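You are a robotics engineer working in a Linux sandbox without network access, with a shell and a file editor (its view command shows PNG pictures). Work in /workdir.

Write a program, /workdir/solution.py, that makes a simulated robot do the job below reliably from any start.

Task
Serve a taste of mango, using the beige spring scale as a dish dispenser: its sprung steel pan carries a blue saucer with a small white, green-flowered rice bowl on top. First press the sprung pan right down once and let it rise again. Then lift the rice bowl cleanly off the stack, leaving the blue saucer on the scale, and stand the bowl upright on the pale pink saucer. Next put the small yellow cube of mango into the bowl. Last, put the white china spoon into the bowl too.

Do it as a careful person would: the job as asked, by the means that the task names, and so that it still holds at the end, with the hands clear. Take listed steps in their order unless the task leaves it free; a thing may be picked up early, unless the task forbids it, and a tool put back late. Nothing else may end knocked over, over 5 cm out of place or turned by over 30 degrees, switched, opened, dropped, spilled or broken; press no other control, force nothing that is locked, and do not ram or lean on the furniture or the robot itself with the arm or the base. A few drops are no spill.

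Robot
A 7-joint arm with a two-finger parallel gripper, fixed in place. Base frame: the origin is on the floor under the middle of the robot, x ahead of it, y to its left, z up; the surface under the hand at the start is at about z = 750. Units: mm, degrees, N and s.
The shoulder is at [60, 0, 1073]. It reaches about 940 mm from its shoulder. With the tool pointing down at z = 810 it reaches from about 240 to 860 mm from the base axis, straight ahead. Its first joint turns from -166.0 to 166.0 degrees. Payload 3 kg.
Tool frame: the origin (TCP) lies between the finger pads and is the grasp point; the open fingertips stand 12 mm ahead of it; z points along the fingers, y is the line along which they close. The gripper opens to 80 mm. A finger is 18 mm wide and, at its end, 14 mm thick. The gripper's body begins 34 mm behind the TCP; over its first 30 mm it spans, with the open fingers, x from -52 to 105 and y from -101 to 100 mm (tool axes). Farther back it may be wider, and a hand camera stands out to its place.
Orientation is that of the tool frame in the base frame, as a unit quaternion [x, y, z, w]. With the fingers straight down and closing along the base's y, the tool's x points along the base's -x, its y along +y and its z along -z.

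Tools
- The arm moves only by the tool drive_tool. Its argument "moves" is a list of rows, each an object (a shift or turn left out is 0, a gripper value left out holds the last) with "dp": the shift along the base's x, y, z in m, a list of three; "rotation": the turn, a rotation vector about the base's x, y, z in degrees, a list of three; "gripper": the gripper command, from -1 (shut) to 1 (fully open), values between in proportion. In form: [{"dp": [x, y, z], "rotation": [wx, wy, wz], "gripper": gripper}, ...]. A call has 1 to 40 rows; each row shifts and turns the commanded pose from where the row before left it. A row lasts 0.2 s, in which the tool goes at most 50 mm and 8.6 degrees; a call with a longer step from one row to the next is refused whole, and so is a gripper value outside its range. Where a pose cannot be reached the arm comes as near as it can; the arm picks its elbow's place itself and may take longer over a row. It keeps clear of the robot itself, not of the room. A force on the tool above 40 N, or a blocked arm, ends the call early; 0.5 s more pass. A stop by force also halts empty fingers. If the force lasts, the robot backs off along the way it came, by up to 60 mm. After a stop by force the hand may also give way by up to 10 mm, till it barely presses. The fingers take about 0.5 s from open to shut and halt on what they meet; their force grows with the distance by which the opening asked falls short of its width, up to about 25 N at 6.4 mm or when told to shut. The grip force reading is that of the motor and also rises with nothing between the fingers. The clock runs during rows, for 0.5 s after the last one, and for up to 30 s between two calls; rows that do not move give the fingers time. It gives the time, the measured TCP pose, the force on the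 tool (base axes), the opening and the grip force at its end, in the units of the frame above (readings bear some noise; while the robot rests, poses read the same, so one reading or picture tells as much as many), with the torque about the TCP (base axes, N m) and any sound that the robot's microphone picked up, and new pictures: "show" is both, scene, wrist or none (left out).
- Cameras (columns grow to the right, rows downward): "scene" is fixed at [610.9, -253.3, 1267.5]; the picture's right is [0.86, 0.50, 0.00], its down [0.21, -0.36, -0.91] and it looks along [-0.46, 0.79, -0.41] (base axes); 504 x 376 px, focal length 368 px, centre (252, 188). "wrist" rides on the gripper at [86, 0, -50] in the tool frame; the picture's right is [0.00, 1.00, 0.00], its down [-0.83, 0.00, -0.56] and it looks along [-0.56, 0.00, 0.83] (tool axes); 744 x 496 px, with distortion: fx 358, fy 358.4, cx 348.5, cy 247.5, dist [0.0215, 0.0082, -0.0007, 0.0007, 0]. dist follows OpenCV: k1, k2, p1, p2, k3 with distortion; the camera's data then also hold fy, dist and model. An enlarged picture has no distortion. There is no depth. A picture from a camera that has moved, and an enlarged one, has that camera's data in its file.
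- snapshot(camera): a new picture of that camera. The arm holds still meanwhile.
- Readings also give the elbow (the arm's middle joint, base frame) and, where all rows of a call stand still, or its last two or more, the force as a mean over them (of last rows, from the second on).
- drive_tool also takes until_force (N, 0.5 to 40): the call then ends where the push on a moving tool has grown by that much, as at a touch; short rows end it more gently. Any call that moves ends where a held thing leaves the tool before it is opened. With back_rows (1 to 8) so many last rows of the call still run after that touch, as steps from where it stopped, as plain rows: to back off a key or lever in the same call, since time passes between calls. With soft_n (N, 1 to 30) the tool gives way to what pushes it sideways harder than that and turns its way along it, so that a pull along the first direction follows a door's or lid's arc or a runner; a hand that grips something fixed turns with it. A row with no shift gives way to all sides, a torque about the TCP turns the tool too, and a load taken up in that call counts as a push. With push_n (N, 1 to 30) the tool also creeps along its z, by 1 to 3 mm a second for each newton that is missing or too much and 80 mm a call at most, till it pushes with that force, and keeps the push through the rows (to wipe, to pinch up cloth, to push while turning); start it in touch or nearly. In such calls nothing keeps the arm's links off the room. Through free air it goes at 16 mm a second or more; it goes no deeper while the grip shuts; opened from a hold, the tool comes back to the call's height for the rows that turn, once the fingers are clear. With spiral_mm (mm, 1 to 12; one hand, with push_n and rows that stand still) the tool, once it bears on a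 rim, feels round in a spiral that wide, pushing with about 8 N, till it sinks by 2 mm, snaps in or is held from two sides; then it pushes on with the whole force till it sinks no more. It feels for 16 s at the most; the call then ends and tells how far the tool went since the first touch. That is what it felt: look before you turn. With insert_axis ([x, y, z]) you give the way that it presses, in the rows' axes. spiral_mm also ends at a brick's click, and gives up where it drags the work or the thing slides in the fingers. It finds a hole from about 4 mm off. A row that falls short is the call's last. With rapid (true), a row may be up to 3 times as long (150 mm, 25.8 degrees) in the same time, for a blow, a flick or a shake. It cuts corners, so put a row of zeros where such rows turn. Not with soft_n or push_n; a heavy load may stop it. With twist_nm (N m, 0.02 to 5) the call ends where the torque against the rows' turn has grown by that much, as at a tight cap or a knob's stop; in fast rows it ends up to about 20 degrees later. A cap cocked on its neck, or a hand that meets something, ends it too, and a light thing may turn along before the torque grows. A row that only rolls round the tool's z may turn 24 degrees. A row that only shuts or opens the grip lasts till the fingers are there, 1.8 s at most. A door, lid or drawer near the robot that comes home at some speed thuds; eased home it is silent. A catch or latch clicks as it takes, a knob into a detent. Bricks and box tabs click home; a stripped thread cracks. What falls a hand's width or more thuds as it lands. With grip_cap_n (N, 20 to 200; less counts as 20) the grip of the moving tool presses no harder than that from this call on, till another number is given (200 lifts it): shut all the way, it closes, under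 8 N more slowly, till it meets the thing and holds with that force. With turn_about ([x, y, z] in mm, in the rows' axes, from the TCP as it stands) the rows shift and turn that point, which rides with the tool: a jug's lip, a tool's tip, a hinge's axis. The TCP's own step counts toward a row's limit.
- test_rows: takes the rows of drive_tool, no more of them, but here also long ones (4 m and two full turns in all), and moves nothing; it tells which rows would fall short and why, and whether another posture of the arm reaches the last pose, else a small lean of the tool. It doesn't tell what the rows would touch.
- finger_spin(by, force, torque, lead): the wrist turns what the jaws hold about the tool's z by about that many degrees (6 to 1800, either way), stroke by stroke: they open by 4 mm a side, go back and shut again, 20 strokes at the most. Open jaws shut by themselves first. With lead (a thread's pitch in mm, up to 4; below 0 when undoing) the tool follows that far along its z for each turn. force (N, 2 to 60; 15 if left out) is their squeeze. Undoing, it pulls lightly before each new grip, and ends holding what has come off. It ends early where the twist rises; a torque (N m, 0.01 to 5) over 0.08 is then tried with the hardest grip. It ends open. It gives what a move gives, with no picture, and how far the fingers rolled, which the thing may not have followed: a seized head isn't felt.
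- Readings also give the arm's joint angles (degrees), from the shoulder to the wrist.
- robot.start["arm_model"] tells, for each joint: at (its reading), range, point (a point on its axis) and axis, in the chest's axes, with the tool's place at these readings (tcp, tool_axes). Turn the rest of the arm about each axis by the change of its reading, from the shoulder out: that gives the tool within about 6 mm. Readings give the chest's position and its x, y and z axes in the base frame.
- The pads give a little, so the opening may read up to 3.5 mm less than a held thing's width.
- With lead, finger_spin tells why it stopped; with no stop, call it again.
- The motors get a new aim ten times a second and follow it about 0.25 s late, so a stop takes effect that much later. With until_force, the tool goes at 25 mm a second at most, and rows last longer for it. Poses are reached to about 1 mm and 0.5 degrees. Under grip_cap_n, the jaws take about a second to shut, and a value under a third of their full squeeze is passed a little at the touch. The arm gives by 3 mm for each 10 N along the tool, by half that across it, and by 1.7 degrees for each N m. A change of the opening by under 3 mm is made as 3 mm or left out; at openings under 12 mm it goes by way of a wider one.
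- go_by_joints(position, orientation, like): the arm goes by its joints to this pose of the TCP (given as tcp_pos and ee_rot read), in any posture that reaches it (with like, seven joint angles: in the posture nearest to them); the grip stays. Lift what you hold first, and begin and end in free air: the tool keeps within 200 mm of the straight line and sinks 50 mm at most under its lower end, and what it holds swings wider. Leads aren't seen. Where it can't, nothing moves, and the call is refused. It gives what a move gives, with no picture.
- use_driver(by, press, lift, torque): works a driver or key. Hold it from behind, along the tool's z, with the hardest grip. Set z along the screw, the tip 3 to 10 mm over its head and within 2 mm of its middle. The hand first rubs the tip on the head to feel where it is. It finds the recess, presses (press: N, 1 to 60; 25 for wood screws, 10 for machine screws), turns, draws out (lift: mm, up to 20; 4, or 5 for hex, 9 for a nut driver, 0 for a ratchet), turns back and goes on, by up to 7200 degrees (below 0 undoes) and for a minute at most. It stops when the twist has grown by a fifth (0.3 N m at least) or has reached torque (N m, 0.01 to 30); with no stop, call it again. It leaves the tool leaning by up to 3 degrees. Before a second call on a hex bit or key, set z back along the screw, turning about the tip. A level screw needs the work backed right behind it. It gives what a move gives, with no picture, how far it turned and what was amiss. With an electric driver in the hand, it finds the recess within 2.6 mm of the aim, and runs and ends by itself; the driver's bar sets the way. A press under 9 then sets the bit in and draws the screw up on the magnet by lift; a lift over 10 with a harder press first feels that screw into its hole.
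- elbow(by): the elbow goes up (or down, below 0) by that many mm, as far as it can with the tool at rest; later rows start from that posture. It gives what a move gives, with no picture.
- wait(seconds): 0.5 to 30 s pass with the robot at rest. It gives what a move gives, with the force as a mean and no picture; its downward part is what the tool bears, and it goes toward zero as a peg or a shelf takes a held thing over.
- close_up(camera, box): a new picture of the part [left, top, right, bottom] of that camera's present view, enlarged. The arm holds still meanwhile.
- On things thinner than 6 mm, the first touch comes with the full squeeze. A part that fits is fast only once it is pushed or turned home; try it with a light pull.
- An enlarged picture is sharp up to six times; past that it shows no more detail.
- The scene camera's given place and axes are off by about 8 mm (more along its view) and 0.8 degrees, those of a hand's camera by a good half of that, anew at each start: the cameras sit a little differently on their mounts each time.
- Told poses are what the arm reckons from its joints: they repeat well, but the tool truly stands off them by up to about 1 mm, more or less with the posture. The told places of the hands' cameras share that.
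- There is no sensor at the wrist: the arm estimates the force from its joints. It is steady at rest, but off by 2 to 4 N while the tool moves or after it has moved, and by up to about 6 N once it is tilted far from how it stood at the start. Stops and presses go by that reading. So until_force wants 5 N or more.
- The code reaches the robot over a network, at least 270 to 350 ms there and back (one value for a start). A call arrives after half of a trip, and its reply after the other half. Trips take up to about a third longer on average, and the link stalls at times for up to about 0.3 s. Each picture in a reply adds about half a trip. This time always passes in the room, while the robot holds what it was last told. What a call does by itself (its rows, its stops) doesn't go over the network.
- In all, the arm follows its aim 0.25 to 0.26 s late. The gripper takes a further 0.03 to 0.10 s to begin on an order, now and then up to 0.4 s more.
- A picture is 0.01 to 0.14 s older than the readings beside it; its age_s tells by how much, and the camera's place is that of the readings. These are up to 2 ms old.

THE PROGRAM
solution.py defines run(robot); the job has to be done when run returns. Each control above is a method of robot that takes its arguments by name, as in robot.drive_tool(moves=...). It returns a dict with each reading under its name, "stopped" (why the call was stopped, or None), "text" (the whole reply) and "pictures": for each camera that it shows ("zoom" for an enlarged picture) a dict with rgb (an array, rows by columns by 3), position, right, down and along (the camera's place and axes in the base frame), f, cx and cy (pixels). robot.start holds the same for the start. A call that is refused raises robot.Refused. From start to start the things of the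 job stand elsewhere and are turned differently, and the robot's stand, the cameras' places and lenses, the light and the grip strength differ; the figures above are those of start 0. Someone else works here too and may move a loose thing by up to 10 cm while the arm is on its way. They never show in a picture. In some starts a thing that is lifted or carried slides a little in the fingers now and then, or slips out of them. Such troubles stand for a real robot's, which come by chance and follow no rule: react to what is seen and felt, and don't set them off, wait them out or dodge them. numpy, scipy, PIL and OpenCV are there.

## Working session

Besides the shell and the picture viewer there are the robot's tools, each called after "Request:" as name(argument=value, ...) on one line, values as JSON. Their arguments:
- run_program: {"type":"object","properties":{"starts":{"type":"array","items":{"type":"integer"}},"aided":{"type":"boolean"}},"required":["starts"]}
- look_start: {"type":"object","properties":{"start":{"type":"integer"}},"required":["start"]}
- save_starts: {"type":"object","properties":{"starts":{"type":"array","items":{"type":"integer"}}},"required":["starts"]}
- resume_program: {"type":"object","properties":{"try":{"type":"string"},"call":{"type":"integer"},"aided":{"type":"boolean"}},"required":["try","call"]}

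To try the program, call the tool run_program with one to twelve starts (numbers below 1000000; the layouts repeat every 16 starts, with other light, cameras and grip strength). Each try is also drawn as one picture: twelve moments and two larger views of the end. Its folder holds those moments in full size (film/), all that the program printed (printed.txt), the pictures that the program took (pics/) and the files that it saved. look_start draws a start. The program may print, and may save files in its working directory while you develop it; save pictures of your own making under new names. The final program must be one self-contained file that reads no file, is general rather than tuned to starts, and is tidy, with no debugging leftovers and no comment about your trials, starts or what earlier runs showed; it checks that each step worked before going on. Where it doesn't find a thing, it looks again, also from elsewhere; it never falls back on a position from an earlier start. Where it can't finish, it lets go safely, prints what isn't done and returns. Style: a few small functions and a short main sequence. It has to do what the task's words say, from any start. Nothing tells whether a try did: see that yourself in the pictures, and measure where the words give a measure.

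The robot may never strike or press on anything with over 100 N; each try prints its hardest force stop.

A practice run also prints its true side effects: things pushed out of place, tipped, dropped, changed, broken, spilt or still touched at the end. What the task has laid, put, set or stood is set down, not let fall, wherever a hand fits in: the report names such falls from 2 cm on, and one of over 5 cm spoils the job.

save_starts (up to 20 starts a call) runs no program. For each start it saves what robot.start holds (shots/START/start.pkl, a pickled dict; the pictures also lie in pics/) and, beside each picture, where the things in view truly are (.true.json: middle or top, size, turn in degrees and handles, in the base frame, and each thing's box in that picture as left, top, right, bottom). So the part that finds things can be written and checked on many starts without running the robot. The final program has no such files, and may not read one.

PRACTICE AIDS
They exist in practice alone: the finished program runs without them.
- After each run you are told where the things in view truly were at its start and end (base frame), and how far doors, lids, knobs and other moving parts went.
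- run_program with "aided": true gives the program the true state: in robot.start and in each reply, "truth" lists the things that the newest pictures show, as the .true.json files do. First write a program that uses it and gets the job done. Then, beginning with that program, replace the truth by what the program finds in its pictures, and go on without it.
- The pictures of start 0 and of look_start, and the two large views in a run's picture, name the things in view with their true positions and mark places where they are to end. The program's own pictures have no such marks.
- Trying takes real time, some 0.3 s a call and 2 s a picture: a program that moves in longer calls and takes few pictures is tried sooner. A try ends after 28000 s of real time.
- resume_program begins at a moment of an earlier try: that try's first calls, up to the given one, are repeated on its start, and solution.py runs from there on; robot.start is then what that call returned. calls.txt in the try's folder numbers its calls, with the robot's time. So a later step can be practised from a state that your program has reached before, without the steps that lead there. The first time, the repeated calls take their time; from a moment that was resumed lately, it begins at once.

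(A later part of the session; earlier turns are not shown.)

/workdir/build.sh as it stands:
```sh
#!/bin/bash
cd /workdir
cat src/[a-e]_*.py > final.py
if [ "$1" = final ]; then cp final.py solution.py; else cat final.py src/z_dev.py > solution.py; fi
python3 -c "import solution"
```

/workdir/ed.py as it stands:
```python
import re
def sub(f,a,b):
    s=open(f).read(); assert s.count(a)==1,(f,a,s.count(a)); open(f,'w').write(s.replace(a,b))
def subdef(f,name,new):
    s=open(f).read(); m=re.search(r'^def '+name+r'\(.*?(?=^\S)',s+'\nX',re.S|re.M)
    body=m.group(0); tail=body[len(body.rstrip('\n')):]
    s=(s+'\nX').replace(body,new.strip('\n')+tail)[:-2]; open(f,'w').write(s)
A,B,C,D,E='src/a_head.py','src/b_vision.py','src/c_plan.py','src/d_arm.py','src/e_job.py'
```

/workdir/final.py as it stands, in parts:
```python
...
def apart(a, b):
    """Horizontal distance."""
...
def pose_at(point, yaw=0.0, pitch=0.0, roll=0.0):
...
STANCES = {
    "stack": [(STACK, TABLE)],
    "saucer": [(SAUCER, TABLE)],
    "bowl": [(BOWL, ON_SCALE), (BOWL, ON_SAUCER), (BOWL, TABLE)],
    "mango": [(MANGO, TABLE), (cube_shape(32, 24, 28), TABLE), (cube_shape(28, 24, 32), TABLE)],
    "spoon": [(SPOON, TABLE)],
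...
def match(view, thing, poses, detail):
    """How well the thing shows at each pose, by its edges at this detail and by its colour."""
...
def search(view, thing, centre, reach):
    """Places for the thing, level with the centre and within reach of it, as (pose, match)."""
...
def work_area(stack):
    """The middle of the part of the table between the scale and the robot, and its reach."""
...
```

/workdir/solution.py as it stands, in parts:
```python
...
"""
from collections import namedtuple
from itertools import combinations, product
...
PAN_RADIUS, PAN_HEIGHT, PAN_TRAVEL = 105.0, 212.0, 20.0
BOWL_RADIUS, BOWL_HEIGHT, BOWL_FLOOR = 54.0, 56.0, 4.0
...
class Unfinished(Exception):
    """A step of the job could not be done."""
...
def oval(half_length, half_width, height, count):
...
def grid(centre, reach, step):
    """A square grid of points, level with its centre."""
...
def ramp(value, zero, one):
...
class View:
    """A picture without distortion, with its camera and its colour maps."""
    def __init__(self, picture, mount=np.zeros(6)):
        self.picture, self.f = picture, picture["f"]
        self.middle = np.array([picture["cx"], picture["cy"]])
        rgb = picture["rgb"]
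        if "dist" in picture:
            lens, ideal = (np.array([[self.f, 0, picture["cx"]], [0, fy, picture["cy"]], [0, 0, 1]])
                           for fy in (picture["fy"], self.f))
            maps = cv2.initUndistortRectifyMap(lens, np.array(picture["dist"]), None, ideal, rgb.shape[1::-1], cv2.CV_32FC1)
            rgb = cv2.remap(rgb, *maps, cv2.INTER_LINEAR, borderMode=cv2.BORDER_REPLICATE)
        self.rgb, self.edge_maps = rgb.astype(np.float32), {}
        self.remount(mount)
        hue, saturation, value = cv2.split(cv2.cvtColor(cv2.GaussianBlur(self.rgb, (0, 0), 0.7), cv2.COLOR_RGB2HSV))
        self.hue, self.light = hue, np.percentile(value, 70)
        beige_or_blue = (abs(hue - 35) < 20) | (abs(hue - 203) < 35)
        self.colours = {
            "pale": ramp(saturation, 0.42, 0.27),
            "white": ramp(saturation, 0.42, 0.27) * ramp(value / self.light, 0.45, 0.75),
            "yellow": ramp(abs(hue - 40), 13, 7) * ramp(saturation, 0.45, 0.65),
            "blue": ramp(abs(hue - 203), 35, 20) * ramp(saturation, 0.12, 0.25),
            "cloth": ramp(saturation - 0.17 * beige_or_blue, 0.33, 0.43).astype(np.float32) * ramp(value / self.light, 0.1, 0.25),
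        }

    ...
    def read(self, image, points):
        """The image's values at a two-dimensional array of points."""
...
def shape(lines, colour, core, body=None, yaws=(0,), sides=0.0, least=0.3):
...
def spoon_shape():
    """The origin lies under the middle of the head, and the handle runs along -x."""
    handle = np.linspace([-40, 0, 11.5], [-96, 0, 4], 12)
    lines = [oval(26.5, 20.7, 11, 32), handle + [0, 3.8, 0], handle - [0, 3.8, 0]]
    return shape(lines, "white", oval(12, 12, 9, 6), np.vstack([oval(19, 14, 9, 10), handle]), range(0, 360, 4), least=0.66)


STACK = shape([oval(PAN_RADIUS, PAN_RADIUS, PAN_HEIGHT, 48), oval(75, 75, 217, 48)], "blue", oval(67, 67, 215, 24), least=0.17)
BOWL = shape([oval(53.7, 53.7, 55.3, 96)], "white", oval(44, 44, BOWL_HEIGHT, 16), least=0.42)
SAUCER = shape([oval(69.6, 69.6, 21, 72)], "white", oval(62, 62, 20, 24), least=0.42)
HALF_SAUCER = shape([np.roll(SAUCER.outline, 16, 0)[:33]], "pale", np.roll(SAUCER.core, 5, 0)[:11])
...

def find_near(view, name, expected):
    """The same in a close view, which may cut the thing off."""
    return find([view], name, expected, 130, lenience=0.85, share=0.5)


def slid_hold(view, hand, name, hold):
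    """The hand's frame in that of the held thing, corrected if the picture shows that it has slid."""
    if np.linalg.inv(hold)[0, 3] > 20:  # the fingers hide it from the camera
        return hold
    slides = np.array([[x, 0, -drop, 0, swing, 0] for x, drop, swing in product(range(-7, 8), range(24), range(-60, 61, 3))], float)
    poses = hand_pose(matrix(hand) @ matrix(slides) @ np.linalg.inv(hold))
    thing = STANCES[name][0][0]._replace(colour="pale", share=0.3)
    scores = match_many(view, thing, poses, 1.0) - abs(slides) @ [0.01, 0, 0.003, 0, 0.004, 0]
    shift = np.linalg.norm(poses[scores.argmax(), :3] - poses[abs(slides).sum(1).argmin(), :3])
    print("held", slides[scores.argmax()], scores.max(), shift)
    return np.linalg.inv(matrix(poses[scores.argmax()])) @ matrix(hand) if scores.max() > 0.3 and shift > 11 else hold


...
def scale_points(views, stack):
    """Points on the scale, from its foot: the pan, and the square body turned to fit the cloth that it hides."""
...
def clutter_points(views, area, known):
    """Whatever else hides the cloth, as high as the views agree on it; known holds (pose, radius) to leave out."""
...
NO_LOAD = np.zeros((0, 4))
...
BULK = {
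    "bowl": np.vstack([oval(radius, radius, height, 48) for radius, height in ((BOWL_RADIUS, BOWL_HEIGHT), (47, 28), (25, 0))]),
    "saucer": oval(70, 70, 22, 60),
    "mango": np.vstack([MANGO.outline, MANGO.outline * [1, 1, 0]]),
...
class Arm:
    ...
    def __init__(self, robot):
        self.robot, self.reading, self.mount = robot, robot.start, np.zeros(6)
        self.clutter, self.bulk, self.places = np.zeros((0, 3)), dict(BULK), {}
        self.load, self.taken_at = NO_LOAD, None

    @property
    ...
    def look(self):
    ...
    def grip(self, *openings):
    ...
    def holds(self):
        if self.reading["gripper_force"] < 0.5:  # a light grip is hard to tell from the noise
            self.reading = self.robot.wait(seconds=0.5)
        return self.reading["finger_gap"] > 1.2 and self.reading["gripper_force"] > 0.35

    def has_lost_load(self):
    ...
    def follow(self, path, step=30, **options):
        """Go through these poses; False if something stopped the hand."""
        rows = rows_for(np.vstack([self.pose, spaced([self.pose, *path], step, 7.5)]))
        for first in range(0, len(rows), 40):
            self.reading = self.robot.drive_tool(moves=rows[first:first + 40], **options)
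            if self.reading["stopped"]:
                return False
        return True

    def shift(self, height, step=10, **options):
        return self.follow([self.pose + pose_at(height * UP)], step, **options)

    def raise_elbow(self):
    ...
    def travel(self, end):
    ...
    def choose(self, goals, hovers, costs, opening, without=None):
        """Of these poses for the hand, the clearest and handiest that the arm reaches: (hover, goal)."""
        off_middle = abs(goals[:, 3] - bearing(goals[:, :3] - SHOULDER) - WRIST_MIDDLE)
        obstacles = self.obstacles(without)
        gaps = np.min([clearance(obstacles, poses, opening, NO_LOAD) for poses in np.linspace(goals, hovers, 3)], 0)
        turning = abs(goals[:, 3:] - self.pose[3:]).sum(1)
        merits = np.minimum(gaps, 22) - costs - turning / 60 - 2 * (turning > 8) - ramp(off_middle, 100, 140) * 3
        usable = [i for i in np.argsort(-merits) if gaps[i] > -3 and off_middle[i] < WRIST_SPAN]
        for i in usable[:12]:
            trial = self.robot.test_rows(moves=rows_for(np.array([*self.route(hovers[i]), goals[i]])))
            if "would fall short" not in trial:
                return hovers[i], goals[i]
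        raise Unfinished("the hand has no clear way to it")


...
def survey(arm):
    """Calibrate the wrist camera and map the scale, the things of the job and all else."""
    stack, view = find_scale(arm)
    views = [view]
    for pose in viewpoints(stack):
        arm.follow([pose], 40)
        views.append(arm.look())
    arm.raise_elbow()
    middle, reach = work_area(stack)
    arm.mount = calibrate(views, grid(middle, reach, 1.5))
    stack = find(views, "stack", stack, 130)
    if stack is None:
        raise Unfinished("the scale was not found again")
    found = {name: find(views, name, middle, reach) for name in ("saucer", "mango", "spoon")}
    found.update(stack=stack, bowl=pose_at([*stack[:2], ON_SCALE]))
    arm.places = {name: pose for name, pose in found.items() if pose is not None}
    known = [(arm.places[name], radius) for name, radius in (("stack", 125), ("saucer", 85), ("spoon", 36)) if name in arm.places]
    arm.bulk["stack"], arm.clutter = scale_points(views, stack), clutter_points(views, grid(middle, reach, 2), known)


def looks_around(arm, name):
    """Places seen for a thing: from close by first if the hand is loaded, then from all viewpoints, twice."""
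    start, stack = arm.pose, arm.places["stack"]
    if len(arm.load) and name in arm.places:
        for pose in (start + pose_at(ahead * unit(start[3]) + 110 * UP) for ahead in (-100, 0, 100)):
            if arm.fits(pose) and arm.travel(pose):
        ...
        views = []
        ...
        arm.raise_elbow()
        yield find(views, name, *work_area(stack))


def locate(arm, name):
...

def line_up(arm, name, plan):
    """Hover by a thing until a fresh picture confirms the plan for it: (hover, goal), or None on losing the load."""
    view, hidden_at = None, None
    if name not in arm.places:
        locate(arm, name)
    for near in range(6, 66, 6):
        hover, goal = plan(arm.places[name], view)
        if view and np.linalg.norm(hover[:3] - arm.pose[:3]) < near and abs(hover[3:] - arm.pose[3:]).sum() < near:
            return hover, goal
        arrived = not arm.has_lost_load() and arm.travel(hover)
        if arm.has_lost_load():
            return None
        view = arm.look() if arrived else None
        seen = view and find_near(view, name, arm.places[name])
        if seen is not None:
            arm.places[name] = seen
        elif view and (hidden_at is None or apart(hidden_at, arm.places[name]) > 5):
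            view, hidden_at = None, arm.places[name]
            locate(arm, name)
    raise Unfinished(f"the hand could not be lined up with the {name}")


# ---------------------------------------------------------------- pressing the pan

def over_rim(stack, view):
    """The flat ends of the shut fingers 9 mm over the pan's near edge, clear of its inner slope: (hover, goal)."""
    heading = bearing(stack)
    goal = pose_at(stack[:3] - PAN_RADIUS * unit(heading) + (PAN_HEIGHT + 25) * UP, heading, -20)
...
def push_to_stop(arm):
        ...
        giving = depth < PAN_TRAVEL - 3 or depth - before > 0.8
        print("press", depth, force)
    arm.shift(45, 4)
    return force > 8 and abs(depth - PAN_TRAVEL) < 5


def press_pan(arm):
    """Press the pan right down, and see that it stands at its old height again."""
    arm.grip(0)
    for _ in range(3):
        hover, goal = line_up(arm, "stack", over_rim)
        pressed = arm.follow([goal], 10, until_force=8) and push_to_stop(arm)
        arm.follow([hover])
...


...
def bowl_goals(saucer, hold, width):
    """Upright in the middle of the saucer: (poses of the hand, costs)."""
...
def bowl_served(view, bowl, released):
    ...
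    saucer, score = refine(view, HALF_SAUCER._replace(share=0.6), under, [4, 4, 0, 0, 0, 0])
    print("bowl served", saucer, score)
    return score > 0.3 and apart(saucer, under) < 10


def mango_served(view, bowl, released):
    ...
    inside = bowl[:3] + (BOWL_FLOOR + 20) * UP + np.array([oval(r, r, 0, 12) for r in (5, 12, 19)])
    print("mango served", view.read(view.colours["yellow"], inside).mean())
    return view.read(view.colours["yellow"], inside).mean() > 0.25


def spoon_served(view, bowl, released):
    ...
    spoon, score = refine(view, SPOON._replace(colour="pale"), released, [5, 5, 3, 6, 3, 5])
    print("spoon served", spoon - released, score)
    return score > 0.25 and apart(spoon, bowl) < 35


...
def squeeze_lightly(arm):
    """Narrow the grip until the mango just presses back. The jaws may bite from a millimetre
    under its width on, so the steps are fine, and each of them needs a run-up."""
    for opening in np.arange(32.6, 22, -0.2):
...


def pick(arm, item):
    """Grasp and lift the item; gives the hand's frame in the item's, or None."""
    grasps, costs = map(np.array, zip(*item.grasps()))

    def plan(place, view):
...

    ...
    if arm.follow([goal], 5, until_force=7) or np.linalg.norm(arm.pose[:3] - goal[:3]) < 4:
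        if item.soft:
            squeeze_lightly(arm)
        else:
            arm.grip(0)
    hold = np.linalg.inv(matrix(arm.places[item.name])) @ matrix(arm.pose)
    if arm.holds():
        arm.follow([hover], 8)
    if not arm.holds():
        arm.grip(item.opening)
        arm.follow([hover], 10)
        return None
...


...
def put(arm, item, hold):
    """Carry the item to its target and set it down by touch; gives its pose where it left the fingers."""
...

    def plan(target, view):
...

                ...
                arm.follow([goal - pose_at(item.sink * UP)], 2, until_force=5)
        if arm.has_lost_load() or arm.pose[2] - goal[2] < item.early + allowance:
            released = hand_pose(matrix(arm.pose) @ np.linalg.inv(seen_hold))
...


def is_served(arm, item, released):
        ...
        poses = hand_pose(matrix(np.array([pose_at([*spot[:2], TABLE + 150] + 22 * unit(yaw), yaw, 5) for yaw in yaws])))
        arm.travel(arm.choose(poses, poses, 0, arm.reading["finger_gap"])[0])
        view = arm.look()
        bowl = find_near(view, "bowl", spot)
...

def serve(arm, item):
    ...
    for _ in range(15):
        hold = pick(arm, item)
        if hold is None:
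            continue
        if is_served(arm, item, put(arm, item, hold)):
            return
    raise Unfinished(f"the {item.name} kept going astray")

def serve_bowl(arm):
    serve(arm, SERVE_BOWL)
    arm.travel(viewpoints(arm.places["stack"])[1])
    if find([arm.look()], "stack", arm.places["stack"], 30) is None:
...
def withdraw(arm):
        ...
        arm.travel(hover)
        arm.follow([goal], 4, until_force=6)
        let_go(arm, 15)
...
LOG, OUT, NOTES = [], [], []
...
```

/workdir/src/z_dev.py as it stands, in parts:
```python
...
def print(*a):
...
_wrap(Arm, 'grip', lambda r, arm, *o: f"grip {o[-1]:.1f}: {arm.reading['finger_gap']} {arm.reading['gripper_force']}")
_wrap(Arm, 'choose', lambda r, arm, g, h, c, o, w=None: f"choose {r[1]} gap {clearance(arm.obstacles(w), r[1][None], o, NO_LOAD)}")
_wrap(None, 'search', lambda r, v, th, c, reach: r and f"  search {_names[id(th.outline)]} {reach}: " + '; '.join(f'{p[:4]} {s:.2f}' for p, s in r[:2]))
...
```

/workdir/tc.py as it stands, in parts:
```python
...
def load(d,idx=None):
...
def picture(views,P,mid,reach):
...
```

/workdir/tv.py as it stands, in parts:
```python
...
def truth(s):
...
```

```bash
cd /workdir && cat > tm2.py <<'E'
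import sys,glob
from tc import *
for f in sorted(sum((glob.glob(f'runs/{p}/log.pkl') for p in sys.argv[1:]),[])):
    d=f.split('/')[1]; T=truth(int(d.split('start')[1])%16); views=load(d,range(5)); mid,reach=work_area(T['stack']); C=[]
    for v,(thing,level) in product(views,STANCES['mango']):
        for p,s in search(v,thing,pose_at([*mid[:2],level]),reach):
            m=np.sort([match(w,thing,p[None],1.0)[0] for w in views if w is not v])[::-1]
            C.append((apart(p,T['mango'])<12,s,m[0],m[1],m.mean()))
    C=np.array(C); t,fl=C[C[:,0]>0],C[C[:,0]==0]
    print(d,' '.join(f"{k} {fn(t).max():.2f}/{fn(fl).max():.2f}" for k,fn in dict(own=lambda c:c[:,1],two=lambda c:(c[:,1]+c[:,2])/2,three=lambda c:(c[:,1]+c[:,2]+c[:,3])/3).items()),flush=True)
E
(python3 tm2.py '014_*' '016_start60' '016_start50' '015_start42' > v/m1.txt &  python3 tm2.py '022_start5[2358]' '022_start6[36]' '015_start4[13]' > v/m2.txt; wait); cat v/m1.txt v/m2.txt
```

```text
014_start32 own 0.83/0.38 two 0.80/0.31 three 0.77/0.26
014_start33 own 0.85/0.42 two 0.82/0.31 three 0.79/0.24
014_start36 own 0.83/0.38 two 0.64/0.29 three 0.63/0.26
014_start37 own 0.56/0.36 two 0.47/0.29 three 0.41/0.26
014_start38 own 0.75/0.38 two 0.71/0.28 three 0.62/0.23
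014_start39 own 0.65/0.43 two 0.60/0.35 three 0.59/0.30
015_start42 own 0.79/0.44 two 0.75/0.34 three 0.73/0.29
016_start50 own 0.74/0.45 two 0.71/0.33 three 0.69/0.30
016_start60 own 0.49/0.40 two 0.44/0.31 three 0.39/0.29
015_start41 own 0.84/0.33 two 0.78/0.27 three 0.75/0.21
015_start43 own 0.74/0.38 two 0.63/0.30 three 0.60/0.24
022_start52 own 0.82/0.36 two 0.78/0.24 three 0.73/0.17
022_start53 own 0.51/0.37 two 0.43/0.32 three 0.40/0.28
022_start55 own 0.68/0.41 two 0.61/0.34 three 0.60/0.28
022_start58 own 0.85/0.37 two 0.80/0.24 three 0.77/0.20
022_start63 own 0.88/0.44 two 0.84/0.33 three 0.83/0.27
022_start66 own 0.76/0.43 two 0.70/0.30 three 0.69/0.24
```

```bash
cd /workdir && cat > e6.py <<'E'
from ed import *
subdef(B,'find','''
def find(views, name, centre, reach, empty=(), lenience=1.0, share=1.0):
    """The thing's pose by its best match in these views, other than at the places known to be empty, or None."""
    found = []
    for view, (thing, level) in product(views, STANCES[name]):
        thing = thing._replace(least=thing.least * lenience, share=share)
        found += [(pose, score) for pose, score in search(view, thing, pose_at([*centre[:2], level]), reach)
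                  if score > thing.least and all(apart(pose, place) > 10 for place in empty)]
    return max(found, key=lambda item: item[1])[0] if found else None
''')
subdef(B,'find_near','''
def find_near(view, name, expected, empty=()):
    """The same in a close view, which may cut the thing off."""
    return find([view], name, expected, 130, empty, lenience=0.85, share=0.5)
''')
sub(D,'''        self.load, self.taken_at = NO_LOAD, None
''','''        self.load, self.taken_at, self.empty = NO_LOAD, None, defaultdict(list)
''')
sub(A,'import namedtuple','import defaultdict, namedtuple')
sub(E,'yield find(views, name, *work_area(stack))','yield find(views, name, *work_area(stack), arm.empty[name])')
sub(E,'seen = view and find_near(view, name, arm.places[name])','seen = view and find_near(view, name, arm.places[name], arm.empty[name])')
sub(E,'''            arm.grip(0)
    hold =''','''            arm.grip(0)
        if item.look_alikes and not arm.holds():
            arm.empty[item.name].append(arm.places[item.name])
    hold =''') if False else None
sub(E,'''        if item.soft:
            squeeze_lightly(arm)
        else:
            arm.grip(0)
''','''        if not item.soft:
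            arm.grip(0)
        elif not squeeze_lightly(arm):
            arm.empty[item.name].append(arm.places[item.name])
''')
sub(E,'''            return


def pick''','''            return True
    return False


def pick''')
sub(E,'''each of them needs a run-up."""''','''each of them needs a run-up. False if it isn't there."""''')
E
python3 e6.py && ./build.sh && cat >> solution.py <<'E'

_survey2 = survey
def survey(arm):
    _survey2(arm)
    views = []
    for i, pose, p, m in LOG[-5:]:
        p = dict(p); p['rgb'] = cv2.imdecode(p['rgb'], 1)[..., ::-1].copy(); views.append(View(p, arm.mount))
    true = arm.places['mango']
    arm.places['mango'] = find(views, 'mango', *work_area(arm.places['stack']), [true, true + 6, true - 6], lenience=0.8)
    NOTES.append(f"false mango {arm.places['mango']}")
E
```

```text
(no output)
```

Request:
run_program(starts=[5,7], aided=true)

```text
start 5: the program ran to its end; ended at 132 s after 62 calls; force stops 0; side effects: none; picture: runs/023_start5/film.png
truly, at the start (base frame, mm): spring scale pan middle [460.0, 601.0, 951.0], slid to 2.2 (shut 0.0, open 22.0); green-flowered rice bowl middle [460.0, 601.0, 979.0], turned -135.0 degrees; melamine saucer middle [513.0, 325.0, 761.0], turned 140.0 degrees; mango piece middle [296.0, 705.0, 762.0], turned 37.0 degrees; china spoon middle [276.0, 617.0, 757.0], turned -26.0 degrees; melamine saucer middle [460.0, 601.0, 958.0], turned -135.0 degrees
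truly, at the end (base frame, mm): spring scale pan middle [460.0, 601.0, 952.0], slid to 0.6 (shut 0.0, open 22.0); green-flowered rice bowl middle [514.0, 326.0, 782.0], turned -132.0 degrees; melamine saucer middle [513.0, 325.0, 761.0], turned 140.0 degrees; mango piece middle [296.0, 705.0, 762.0], turned 37.0 degrees; china spoon middle [276.0, 617.0, 757.0], turned -26.0 degrees; melamine saucer middle [460.0, 601.0, 960.0], turned -135.0 degrees
truly, parts that move: spring scale pan slides from 0 (shut) to 22 (open) mm: 2.2 at the start, 0.6 to 22 on the way, 0.6 at the end; spring scale needle turns from 0 (shut) to 360 (open) degrees: 35.2 at the start, 35.2 to 35.2 on the way, 35.2 at the end; salad spinner crank turns from 0 (shut) to 360 (open) degrees: 0 at the start, 0 to 0 on the way, 0 at the end
Stopped, as the hand has no clear way to it. Not done: put the mango into the bowl; put the spoon into the bowl.
false mango [190.2 872.1 750.   46.6   0.    0. ]

start 7: the program ran to its end; ended at 131 s after 62 calls; force stops 0; side effects: none; picture: runs/023_start7/film.png
truly, at the start (base frame, mm): spring scale pan middle [389.0, 672.0, 951.0], slid to 2.2 (shut 0.0, open 22.0); green-flowered rice bowl middle [389.0, 672.0, 979.0], turned -135.0 degrees; melamine saucer middle [487.0, 298.0, 761.0], turned 89.0 degrees; mango piece middle [142.0, 713.0, 762.0], turned 6.0 degrees; china spoon middle [53.0, 675.0, 757.0], turned -76.0 degrees; melamine saucer middle [389.0, 672.0, 958.0], turned -135.0 degrees
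truly, at the end (base frame, mm): spring scale pan middle [389.0, 672.0, 952.0], slid to 0.6 (shut 0.0, open 22.0); green-flowered rice bowl middle [484.0, 296.0, 782.0], turned -138.0 degrees; melamine saucer middle [487.0, 298.0, 761.0], turned 89.0 degrees; mango piece middle [142.0, 713.0, 762.0], turned 6.0 degrees; china spoon middle [53.0, 675.0, 757.0], turned -76.0 degrees; melamine saucer middle [389.0, 672.0, 960.0], turned -135.0 degrees
truly, parts that move: spring scale pan slides from 0 (shut) to 22 (open) mm: 2.2 at the start, 0.6 to 22 on the way, 0.6 at the end; spring scale needle turns from 0 (shut) to 360 (open) degrees: 35.2 at the start, 35.2 to 35.2 on the way, 35.2 at the end; salad spinner crank turns from 0 (shut) to 360 (open) degrees: 0 at the start, 0 to 0 on the way, 0 at the end
Stopped, as the hand has no clear way to it. Not done: put the mango into the bowl; put the spoon into the bowl.
false mango [ -25.5 1068.1  750.   170.3    0.     0. ]
```

```bash
cd /workdir && tail -12 solution.py > v/false.py && cat > e7.py <<'E'
from ed import *
subdef(B,'find','''
def find(views, name, centre, reach, doubted=(), lenience=1.0, share=1.0):
    """The thing's pose by its best match in these views, or None. Doubted places count for less."""
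    found = []
    for view, (thing, level) in product(views, STANCES[name]):
        thing = thing._replace(least=thing.least * lenience, share=share)
        found += [(pose, score - sum(apart(pose, place) < 12 for place in doubted) / 4)
                  for pose, score in search(view, thing, pose_at([*centre[:2], level]), reach) if score > thing.least]
    return max(found, key=lambda item: item[1])[0] if found else None
''')
subdef(B,'find_near','''
def find_near(view, name, expected):
    """The same in a close view, which may cut the thing off."""
    return find([view], name, expected, 130, lenience=0.85, share=0.5)
''')
sub(D,'self.empty = NO_LOAD, None, defaultdict(list)','self.doubted = NO_LOAD, None, []')
sub(D,'''arm reaches: (hover, goal)."""''','''arm reaches: (hover, goal), or None."""''')
sub(D,'''        raise Unfinished("the hand has no clear way to it")
''','''        return None
''')
sub(A,'import defaultdict, namedtuple','import namedtuple')
sub(E,'*work_area(stack), arm.empty[name])','*work_area(stack), arm.doubted)')
sub(E,'''        if not item.soft:
            arm.grip(0)
        elif not squeeze_lightly(arm):
            arm.empty[item.name].append(arm.places[item.name])
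''','''        if item.soft:
            squeeze_lightly(arm)
        else:
            arm.grip(0)
''')
sub(E,'''            return True
    return False


def pick''','''            return


def pick''')
sub(E,''' False if it isn't there."""''','"""')
sub(E,'''    if arm.holds():
        arm.follow([hover], 8)
''','''    if arm.holds():
        arm.follow([hover], 8)
    else:
        arm.doubted.append(arm.places.pop(item.name))
''')
subdef(E,'line_up','''
def line_up(arm, name, plan):
    """Hover by a thing until a fresh picture confirms the plan for it: (hover, goal), or None on losing the load."""
    view, hidden_at = None, None
    if name not in arm.places:
        locate(arm, name)
    for near in range(6, 66, 6):
        way = plan(arm.places[name], view)
        if way is None:
            view = None
            doubt(arm, name)
            continue
        offset = way[0] - arm.pose
        if view and np.linalg.norm(offset[:3]) < near and abs(offset[3:]).sum() < near:
            return way
        arrived = not arm.has_lost_load() and arm.travel(way[0])
        if arm.has_lost_load():
            return None
        view = arm.look() if arrived else None
        seen = view and find_near(view, name, arm.places[name])
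        if seen is not None:
            arm.places[name] = seen
        elif view and (hidden_at is None or apart(hidden_at, arm.places[name]) > 5):
            view, hidden_at = None, arm.places[name]
            doubt(arm, name)
    raise Unfinished(f"the hand found no clear way to the {name}")
''')
sub(E,'''def line_up(''','''def doubt(arm, name):
    arm.doubted.append(arm.places[name])
    locate(arm, name)


def line_up(''')
sub(E,'''        arm.travel(arm.choose(poses, poses, 0, arm.reading["finger_gap"])[0])
''','''        way = arm.choose(poses, poses, 0, arm.reading["finger_gap"])
        if way:
            arm.travel(way[0])
''')
sub('src/z_dev.py','''w=None: f"choose {r[1]}''','''w=None: "choose NONE" if r is None else f"choose {r[1]}''')
E
python3 e7.py && ./build.sh && cat v/false.py >> solution.py && sed -i 's/\[true, true + 6, true - 6\]/[true] * 4/' solution.py && tail -12 solution.py
```

```text
        pickle.dump(LOG, open('log.pkl', 'wb')); open('out.txt', 'w').write('\n'.join(OUT) + '\n')
        if NOTES: _print(', '.join(NOTES))

_survey2 = survey
def survey(arm):
    _survey2(arm)
    views = []
    for i, pose, p, m in LOG[-5:]:
        p = dict(p); p['rgb'] = cv2.imdecode(p['rgb'], 1)[..., ::-1].copy(); views.append(View(p, arm.mount))
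    true = arm.places['mango']
    arm.places['mango'] = find(views, 'mango', *work_area(arm.places['stack']), [true] * 4, lenience=0.8)
    NOTES.append(f"false mango {arm.places['mango']}")
```

Request:
run_program(starts=[5,0,2], aided=true)

```text
start 5: the program ran to its end; ended at 316 s after 137 calls; force stops 0; side effects: none; picture: runs/024_start5/film.png
truly, at the start (base frame, mm): spring scale pan middle [460.0, 601.0, 951.0], slid to 2.2 (shut 0.0, open 22.0); green-flowered rice bowl middle [460.0, 601.0, 979.0], turned -135.0 degrees; melamine saucer middle [513.0, 325.0, 761.0], turned 140.0 degrees; mango piece middle [296.0, 705.0, 762.0], turned 37.0 degrees; china spoon middle [276.0, 617.0, 757.0], turned -26.0 degrees; melamine saucer middle [460.0, 601.0, 958.0], turned -135.0 degrees
truly, at the end (base frame, mm): spring scale pan middle [460.0, 601.0, 952.0], slid to 0.6 (shut 0.0, open 22.0); green-flowered rice bowl middle [512.0, 323.0, 782.0], turned -132.0 degrees; melamine saucer middle [513.0, 325.0, 761.0], turned 140.0 degrees; mango piece middle [511.0, 321.0, 770.0], turned 22.0 degrees; china spoon middle [494.0, 331.0, 804.0], turned -24.0 degrees; melamine saucer middle [460.0, 601.0, 960.0], turned -135.0 degrees
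truly, parts that move: spring scale pan slides from 0 (shut) to 22 (open) mm: 2.2 at the start, 0.6 to 22 on the way, 0.6 at the end; spring scale needle turns from 0 (shut) to 360 (open) degrees: 35.2 at the start, 35.2 to 35.2 on the way, 35.2 at the end; salad spinner crank turns from 0 (shut) to 360 (open) degrees: 0 at the start, 0 to 0 on the way, 0 at the end
Done:
false mango [213.5 859.4 750.  139.1   0.    0. ], locate mango
false mango [213.5 859.4 750.  139.1   0.    0. ], locate mango

start 0: the program ran to its end; ended at 305 s after 125 calls; force stops 0; side effects: none; picture: runs/024_start0/film.png
truly, at the start (base frame, mm): spring scale pan middle [354.0, 636.0, 951.0], slid to 2.2 (shut 0.0, open 22.0); green-flowered rice bowl middle [354.0, 636.0, 979.0], turned -135.0 degrees; melamine saucer middle [379.0, 283.0, 761.0], turned 93.0 degrees; mango piece middle [199.0, 541.0, 762.0], turned -156.0 degrees; china spoon middle [11.0, 733.0, 757.0], turned -138.0 degrees; melamine saucer middle [354.0, 636.0, 958.0], turned -135.0 degrees
truly, at the end (base frame, mm): spring scale pan middle [354.0, 636.0, 952.0], slid to 0.6 (shut 0.0, open 22.0); green-flowered rice bowl middle [379.0, 283.0, 782.0], turned -134.0 degrees; melamine saucer middle [379.0, 283.0, 761.0], turned 93.0 degrees; mango piece middle [379.0, 285.0, 770.0], turned -160.0 degrees; china spoon middle [392.0, 296.0, 802.0], turned -143.0 degrees; melamine saucer middle [354.0, 636.0, 960.0], turned -135.0 degrees; spring scale middle [354.0, 636.0, 833.0], turned -135.0 degrees
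truly, parts that move: spring scale pan slides from 0 (shut) to 22 (open) mm: 2.2 at the start, 0.6 to 22 on the way, 0.6 at the end; spring scale needle turns from 0 (shut) to 360 (open) degrees: 35.2 at the start, 35.2 to 35.2 on the way, 35.2 at the end; salad spinner crank turns from 0 (shut) to 360 (open) degrees: 0 at the start, 0 to 0 on the way, 0 at the end; salad spinner lid turns from 0 (shut) to 100 (open) degrees: -0 at the start, -0 to -0 on the way, -0 at the end
Done:
false mango [491.7 856.  750.   47.6   0.    0. ], locate mango
false mango [491.7 856.  750.   47.6   0.    0. ], locate mango

start 2: the program ran to its end; ended at 310 s after 132 calls; force stops 0; side effects: none; picture: runs/024_start2/film.png
truly, at the start (base frame, mm): spring scale pan middle [318.0, 601.0, 951.0], slid to 2.2 (shut 0.0, open 22.0); green-flowered rice bowl middle [318.0, 601.0, 979.0], turned -135.0 degrees; melamine saucer middle [252.0, 309.0, 761.0], turned 69.0 degrees; mango piece middle [173.0, 651.0, 762.0], turned 54.0 degrees; china spoon middle [28.0, 529.0, 757.0], turned -9.0 degrees; melamine saucer middle [318.0, 601.0, 958.0], turned -135.0 degrees
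truly, at the end (base frame, mm): spring scale pan middle [318.0, 601.0, 952.0], slid to 0.6 (shut 0.0, open 22.0); green-flowered rice bowl middle [252.0, 310.0, 782.0], turned -134.0 degrees; melamine saucer middle [252.0, 309.0, 761.0], turned 69.0 degrees; mango piece middle [248.0, 308.0, 770.0], turned 38.0 degrees; china spoon middle [233.0, 316.0, 803.0], turned -12.0 degrees; melamine saucer middle [318.0, 601.0, 960.0], turned -135.0 degrees; spring scale middle [318.0, 601.0, 833.0], turned -135.0 degrees
truly, parts that move: spring scale pan slides from 0 (shut) to 22 (open) mm: 2.2 at the start, 0.6 to 22 on the way, 0.6 at the end; spring scale needle turns from 0 (shut) to 360 (open) degrees: 35.2 at the start, 10 to 35.2 on the way, 10 at the end; salad spinner crank turns from 0 (shut) to 360 (open) degrees: 0 at the start, 0 to 0 on the way, 0 at the end
Done:
false mango [177.3 636.2 750.  122.1   0.    0. ]
false mango [177.3 636.2 750.  122.1   0.    0. ]
```

```bash
cd /workdir && ./build.sh && cat >> solution.py <<'E'

_survey2 = survey
def survey(arm):
    _survey2(arm)
    arm.places['saucer'] = arm.places['saucer'] + pose_at([60, -65, 0]); arm.places['mango'] = arm.places['mango'] + pose_at([-55, -60, 0])
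STATE = dict(off=True, slip=True)
def bad_goals(saucer, hold, width):
    return bowl_goals(saucer + pose_at([16 * STATE['off'], -14 * STATE['off'], 0]), hold, width)
SERVE_BOWL = SERVE_BOWL._replace(goals=bad_goals)
_served2 = is_served
def is_served(arm, item, released):
    STATE['off'] = False
    return _served2(arm, item, released)
_squeeze = squeeze_lightly
def squeeze_lightly(arm):
    _squeeze(arm)
    if STATE['slip']:
        STATE['slip'] = False; arm.shift(45); arm.grip(34)
E
```

```text
(no output)
```

Request:
run_program(starts=[4,9,13], aided=true)

```text
start 4: the program ran to its end; ended at 440 s after 200 calls; force stops 0; side effects: none; picture: runs/025_start4/film.png
truly, at the start (base frame, mm): spring scale pan middle [354.0, 566.0, 951.0], slid to 2.2 (shut 0.0, open 22.0); green-flowered rice bowl middle [354.0, 566.0, 979.0], turned -135.0 degrees; melamine saucer middle [441.0, 181.0, 761.0], turned -11.0 degrees; mango piece middle [59.0, 583.0, 762.0], turned -74.0 degrees; china spoon middle [163.0, 682.0, 757.0], turned 179.0 degrees; melamine saucer middle [354.0, 566.0, 958.0], turned -135.0 degrees
truly, at the end (base frame, mm): spring scale pan middle [354.0, 566.0, 952.0], slid to 0.6 (shut 0.0, open 22.0); green-flowered rice bowl middle [453.0, 178.0, 782.0], turned -123.0 degrees; melamine saucer middle [451.0, 178.0, 761.0], turned -9.0 degrees; mango piece middle [454.0, 174.0, 770.0], turned -33.0 degrees; china spoon middle [470.0, 186.0, 802.0], turned 178.0 degrees; melamine saucer middle [354.0, 566.0, 960.0], turned -135.0 degrees; spring scale middle [354.0, 566.0, 833.0], turned -135.0 degrees
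truly, parts that move: spring scale pan slides from 0 (shut) to 22 (open) mm: 2.2 at the start, 0.6 to 22 on the way, 0.6 at the end; spring scale needle turns from 0 (shut) to 360 (open) degrees: 35.2 at the start, 10 to 35.2 on the way, 10 at the end; salad spinner crank turns from 0 (shut) to 360 (open) degrees: 0 at the start, 0 to 0 on the way, 0 at the end
Done:
is_served bowl no, pick mango no, locate mango, locate bowl

start 9: the program ran to its end; ended at 444 s after 200 calls; force stops 0; side effects: none; picture: runs/025_start9/film.png
truly, at the start (base frame, mm): spring scale pan middle [424.0, 636.0, 951.0], slid to 2.2 (shut 0.0, open 22.0); green-flowered rice bowl middle [424.0, 636.0, 979.0], turned -135.0 degrees; melamine saucer middle [458.0, 233.0, 761.0], turned 48.0 degrees; mango piece middle [241.0, 459.0, 762.0], turned 62.0 degrees; china spoon middle [234.0, 723.0, 757.0], turned 120.0 degrees; melamine saucer middle [424.0, 636.0, 958.0], turned -135.0 degrees
truly, at the end (base frame, mm): spring scale pan middle [424.0, 637.0, 952.0], slid to 0.6 (shut 0.0, open 22.0); green-flowered rice bowl middle [462.0, 235.0, 782.0], turned -123.0 degrees; melamine saucer middle [461.0, 232.0, 761.0], turned 48.0 degrees; mango piece middle [461.0, 237.0, 770.0], turned 59.0 degrees; china spoon middle [469.0, 220.0, 803.0], turned 121.0 degrees; melamine saucer middle [424.0, 637.0, 960.0], turned -135.0 degrees
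truly, parts that move: spring scale pan slides from 0 (shut) to 22 (open) mm: 2.2 at the start, 0.6 to 22 on the way, 0.6 at the end; spring scale needle turns from 0 (shut) to 360 (open) degrees: 35.2 at the start, 35.2 to 35.2 on the way, 35.2 at the end; salad spinner crank turns from 0 (shut) to 360 (open) degrees: 0 at the start, 0 to 0 on the way, 0 at the end
Done:
is_served bowl no, pick mango no, locate mango

start 13: the program ran to its end; ended at 446 s after 197 calls; force stops 0; side effects: none; picture: runs/025_start13/film.png
truly, at the start (base frame, mm): spring scale pan middle [389.0, 601.0, 951.0], slid to 2.2 (shut 0.0, open 22.0); green-flowered rice bowl middle [389.0, 601.0, 979.0], turned -135.0 degrees; melamine saucer middle [488.0, 202.0, 761.0], turned 156.0 degrees; mango piece middle [290.0, 337.0, 762.0], turned -138.0 degrees; china spoon middle [126.0, 701.0, 757.0], turned 141.0 degrees; melamine saucer middle [389.0, 601.0, 958.0], turned -135.0 degrees
truly, at the end (base frame, mm): spring scale pan middle [389.0, 601.0, 952.0], slid to 0.6 (shut 0.0, open 22.0); green-flowered rice bowl middle [493.0, 194.0, 782.0], turned -139.0 degrees; melamine saucer middle [494.0, 196.0, 761.0], turned 156.0 degrees; mango piece middle [495.0, 193.0, 770.0], turned -144.0 degrees; china spoon middle [507.0, 184.0, 802.0], turned 145.0 degrees; melamine saucer middle [389.0, 601.0, 960.0], turned -135.0 degrees; spring scale middle [389.0, 601.0, 833.0], turned -135.0 degrees
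truly, parts that move: spring scale pan slides from 0 (shut) to 22 (open) mm: 2.2 at the start, 0.6 to 22 on the way, 0.6 at the end; spring scale needle turns from 0 (shut) to 360 (open) degrees: 35.2 at the start, 35.2 to 35.2 on the way, 35.2 at the end; salad spinner crank turns from 0 (shut) to 360 (open) degrees: 0 at the start, 0 to 0 on the way, 0 at the end
Done:
is_served bowl no, pick mango no, locate mango
```

```bash
cd /workdir && cat > e8.py <<'E'
from ed import *
sub(D,'''        if self.reading["gripper_force"] < 0.5:  # a light grip is hard to tell from the noise
            self.reading = self.robot.wait(seconds=0.5)
        return self.reading["finger_gap"] > 1.2 and self.reading["gripper_force"] > 0.35
''','''        """A light grip is hard to tell from the noise, so a low force is read again."""
        for _ in range(3):
            if self.reading["gripper_force"] > 0.4:
                return self.reading["finger_gap"] > 1.2
            self.reading = self.robot.wait(seconds=0.5)
        return False
''')
sub(E,'if arm.has_lost_load() or arm.pose[2]','if not lined_up or arm.has_lost_load() or arm.pose[2]')
sub(E,'arm.follow([goal], 4, until_force=6)','arm.follow([goal], 2, until_force=6)')
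sub(E,'''        print("press", depth, force)
''','')
sub(E,'''    print("bowl served", saucer, score)
''','')
sub(E,'''    print("mango served", view.read(view.colours["yellow"], inside).mean())
''','')
sub(E,'''    print("spoon served", spoon - released, score)
''','')
sub(B,'''    print("held", slides[scores.argmax()], scores.max(), shift)
''','')
sub(E,'''        hold = pick(arm, item)
        if hold is None:
            continue
        if is_served(arm, item, put(arm, item, hold)):
''','''        hold = pick(arm, item)
        if hold is not None and is_served(arm, item, put(arm, item, hold)):
''')
sub(E,'''def serve_bowl(arm):
''','''def serve_bowl(arm):
    """Serve the bowl, and see that the blue saucer has stayed on the scale."""
''')
sub(E,'''def doubt(arm, name):
''','''def doubt(arm, name):
    """Look for the thing anew, trusting its last place less."""
''')
E
python3 e8.py && ./build.sh final && grep -n "print\|open(" solution.py; awk 'length>125' solution.py | wc -l; python3 -m pyflakes solution.py 2>&1 | head; python3 - <<'E'
import re,ast
s=open('/workdir/solution.py').read()
names=set(re.findall(r'^(?:def|class) (\w+)',s,re.M))|set(re.findall(r'^    def (\w+)',s,re.M))|set(re.findall(r'\b[A-Z][A-Z_]{2,}\b',s))
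print([n for n in names if len(re.findall(r'\b'+n+r'\b',s))<2]); print(len(s.split('\n')))
E
awk 'length>125{print NR": "length}' solution.py | tr '\n' ' '
```

```text
244:    if thing.colour == "yellow":  # printed fruit is shaded, the mango is of one hue
325:    footprints = to_base(np.array([pose_at(stack, yaw) for yaw in range(0, 90, 2)]), square)
326:    footprint = footprints[bare_cloth(views, footprints).mean(1).argmin()]
329:    return np.vstack([columns(footprint, np.full(len(footprint), SCALE_HEIGHT)) - stack[:3]] + pan)
875:        print("Done: the bowl stands on the pink saucer with the mango and the spoon in it.")
877:        print(f"Stopped, as {trouble}. Not done: {'; '.join(name for name, _ in steps)}.")
5
python3.13: No module named pyflakes
['BORDER_REPLICATE', 'TCP']
879
121: 130 214: 127 303: 132 366: 128 565: 130 
```

```bash
cd /workdir && cat > e9.py <<'E'
from ed import *
sub(B,'''            maps = cv2.initUndistortRectifyMap(lens, np.array(picture["dist"]), None, ideal, rgb.shape[1::-1], cv2.CV_32FC1)
''','''            size = rgb.shape[1::-1]
            maps = cv2.initUndistortRectifyMap(lens, np.array(picture["dist"]), None, ideal, size, cv2.CV_32FC1)
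''')
sub(B,'''    slides = np.array([[x, 0, -drop, 0, swing, 0] for x, drop, swing in product(range(-7, 8), range(24), range(-60, 61, 3))], float)
''','''    slides = np.array([[x, 0, -drop, 0, swing, 0]
                       for x, drop, swing in product(range(-7, 8), range(24), range(-60, 61, 3))], float)
''')
sub(B,'''        beige_or_blue = (abs(hue - 35) < 20) | (abs(hue - 203) < 35)
''','''        beige_or_blue = (abs(hue - 35) < 20) | (abs(hue - 203) < 35)
        vivid = ramp(saturation - 0.17 * beige_or_blue, 0.33, 0.43).astype(np.float32)
''')
sub(B,'''ramp(saturation - 0.17 * beige_or_blue, 0.33, 0.43).astype(np.float32) * ramp(value''','''vivid * ramp(value''')
sub(B,'''    return shape(lines, "white", oval(12, 12, 9, 6), np.vstack([oval(19, 14, 9, 10), handle]), range(0, 360, 4), least=0.66)
''','''    body = np.vstack([oval(19, 14, 9, 10), handle])
    return shape(lines, "white", oval(12, 12, 9, 6), body, range(0, 360, 4), least=0.66)
''')
sub(B,'''STACK = shape([oval(PAN_RADIUS, PAN_RADIUS, PAN_HEIGHT, 48), oval(75, 75, 217, 48)], "blue", oval(67, 67, 215, 24), least=0.17)
''','''STACK = shape([oval(PAN_RADIUS, PAN_RADIUS, PAN_HEIGHT, 48), oval(75, 75, 217, 48)],
              "blue", oval(67, 67, 215, 24), least=0.17)
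''')
sub(C,'''np.vstack([oval(radius, radius, height, 48) for radius, height in ((BOWL_RADIUS''','''np.vstack([oval(radius, radius, height, 48)
                       for radius, height in ((BOWL_RADIUS''')
sub(E,'''    known = [(arm.places[name], radius) for name, radius in (("stack", 125), ("saucer", 85), ("spoon", 36)) if name in arm.places]
    arm.bulk["stack"], arm.clutter = scale_points(views, stack), clutter_points(views, grid(middle, reach, 2), known)
''','''    radii = {"stack": 125, "saucer": 85, "spoon": 36}
    known = [(pose, radii[name]) for name, pose in arm.places.items() if name in radii]
    arm.bulk["stack"] = scale_points(views, stack)
    arm.clutter = clutter_points(views, grid(middle, reach, 2), known)
''')
E
python3 e9.py && ./build.sh final && awk 'length>125{print NR": "length}' solution.py; cp solution.py v/final_candidate.py
```

```text
(no output)
```

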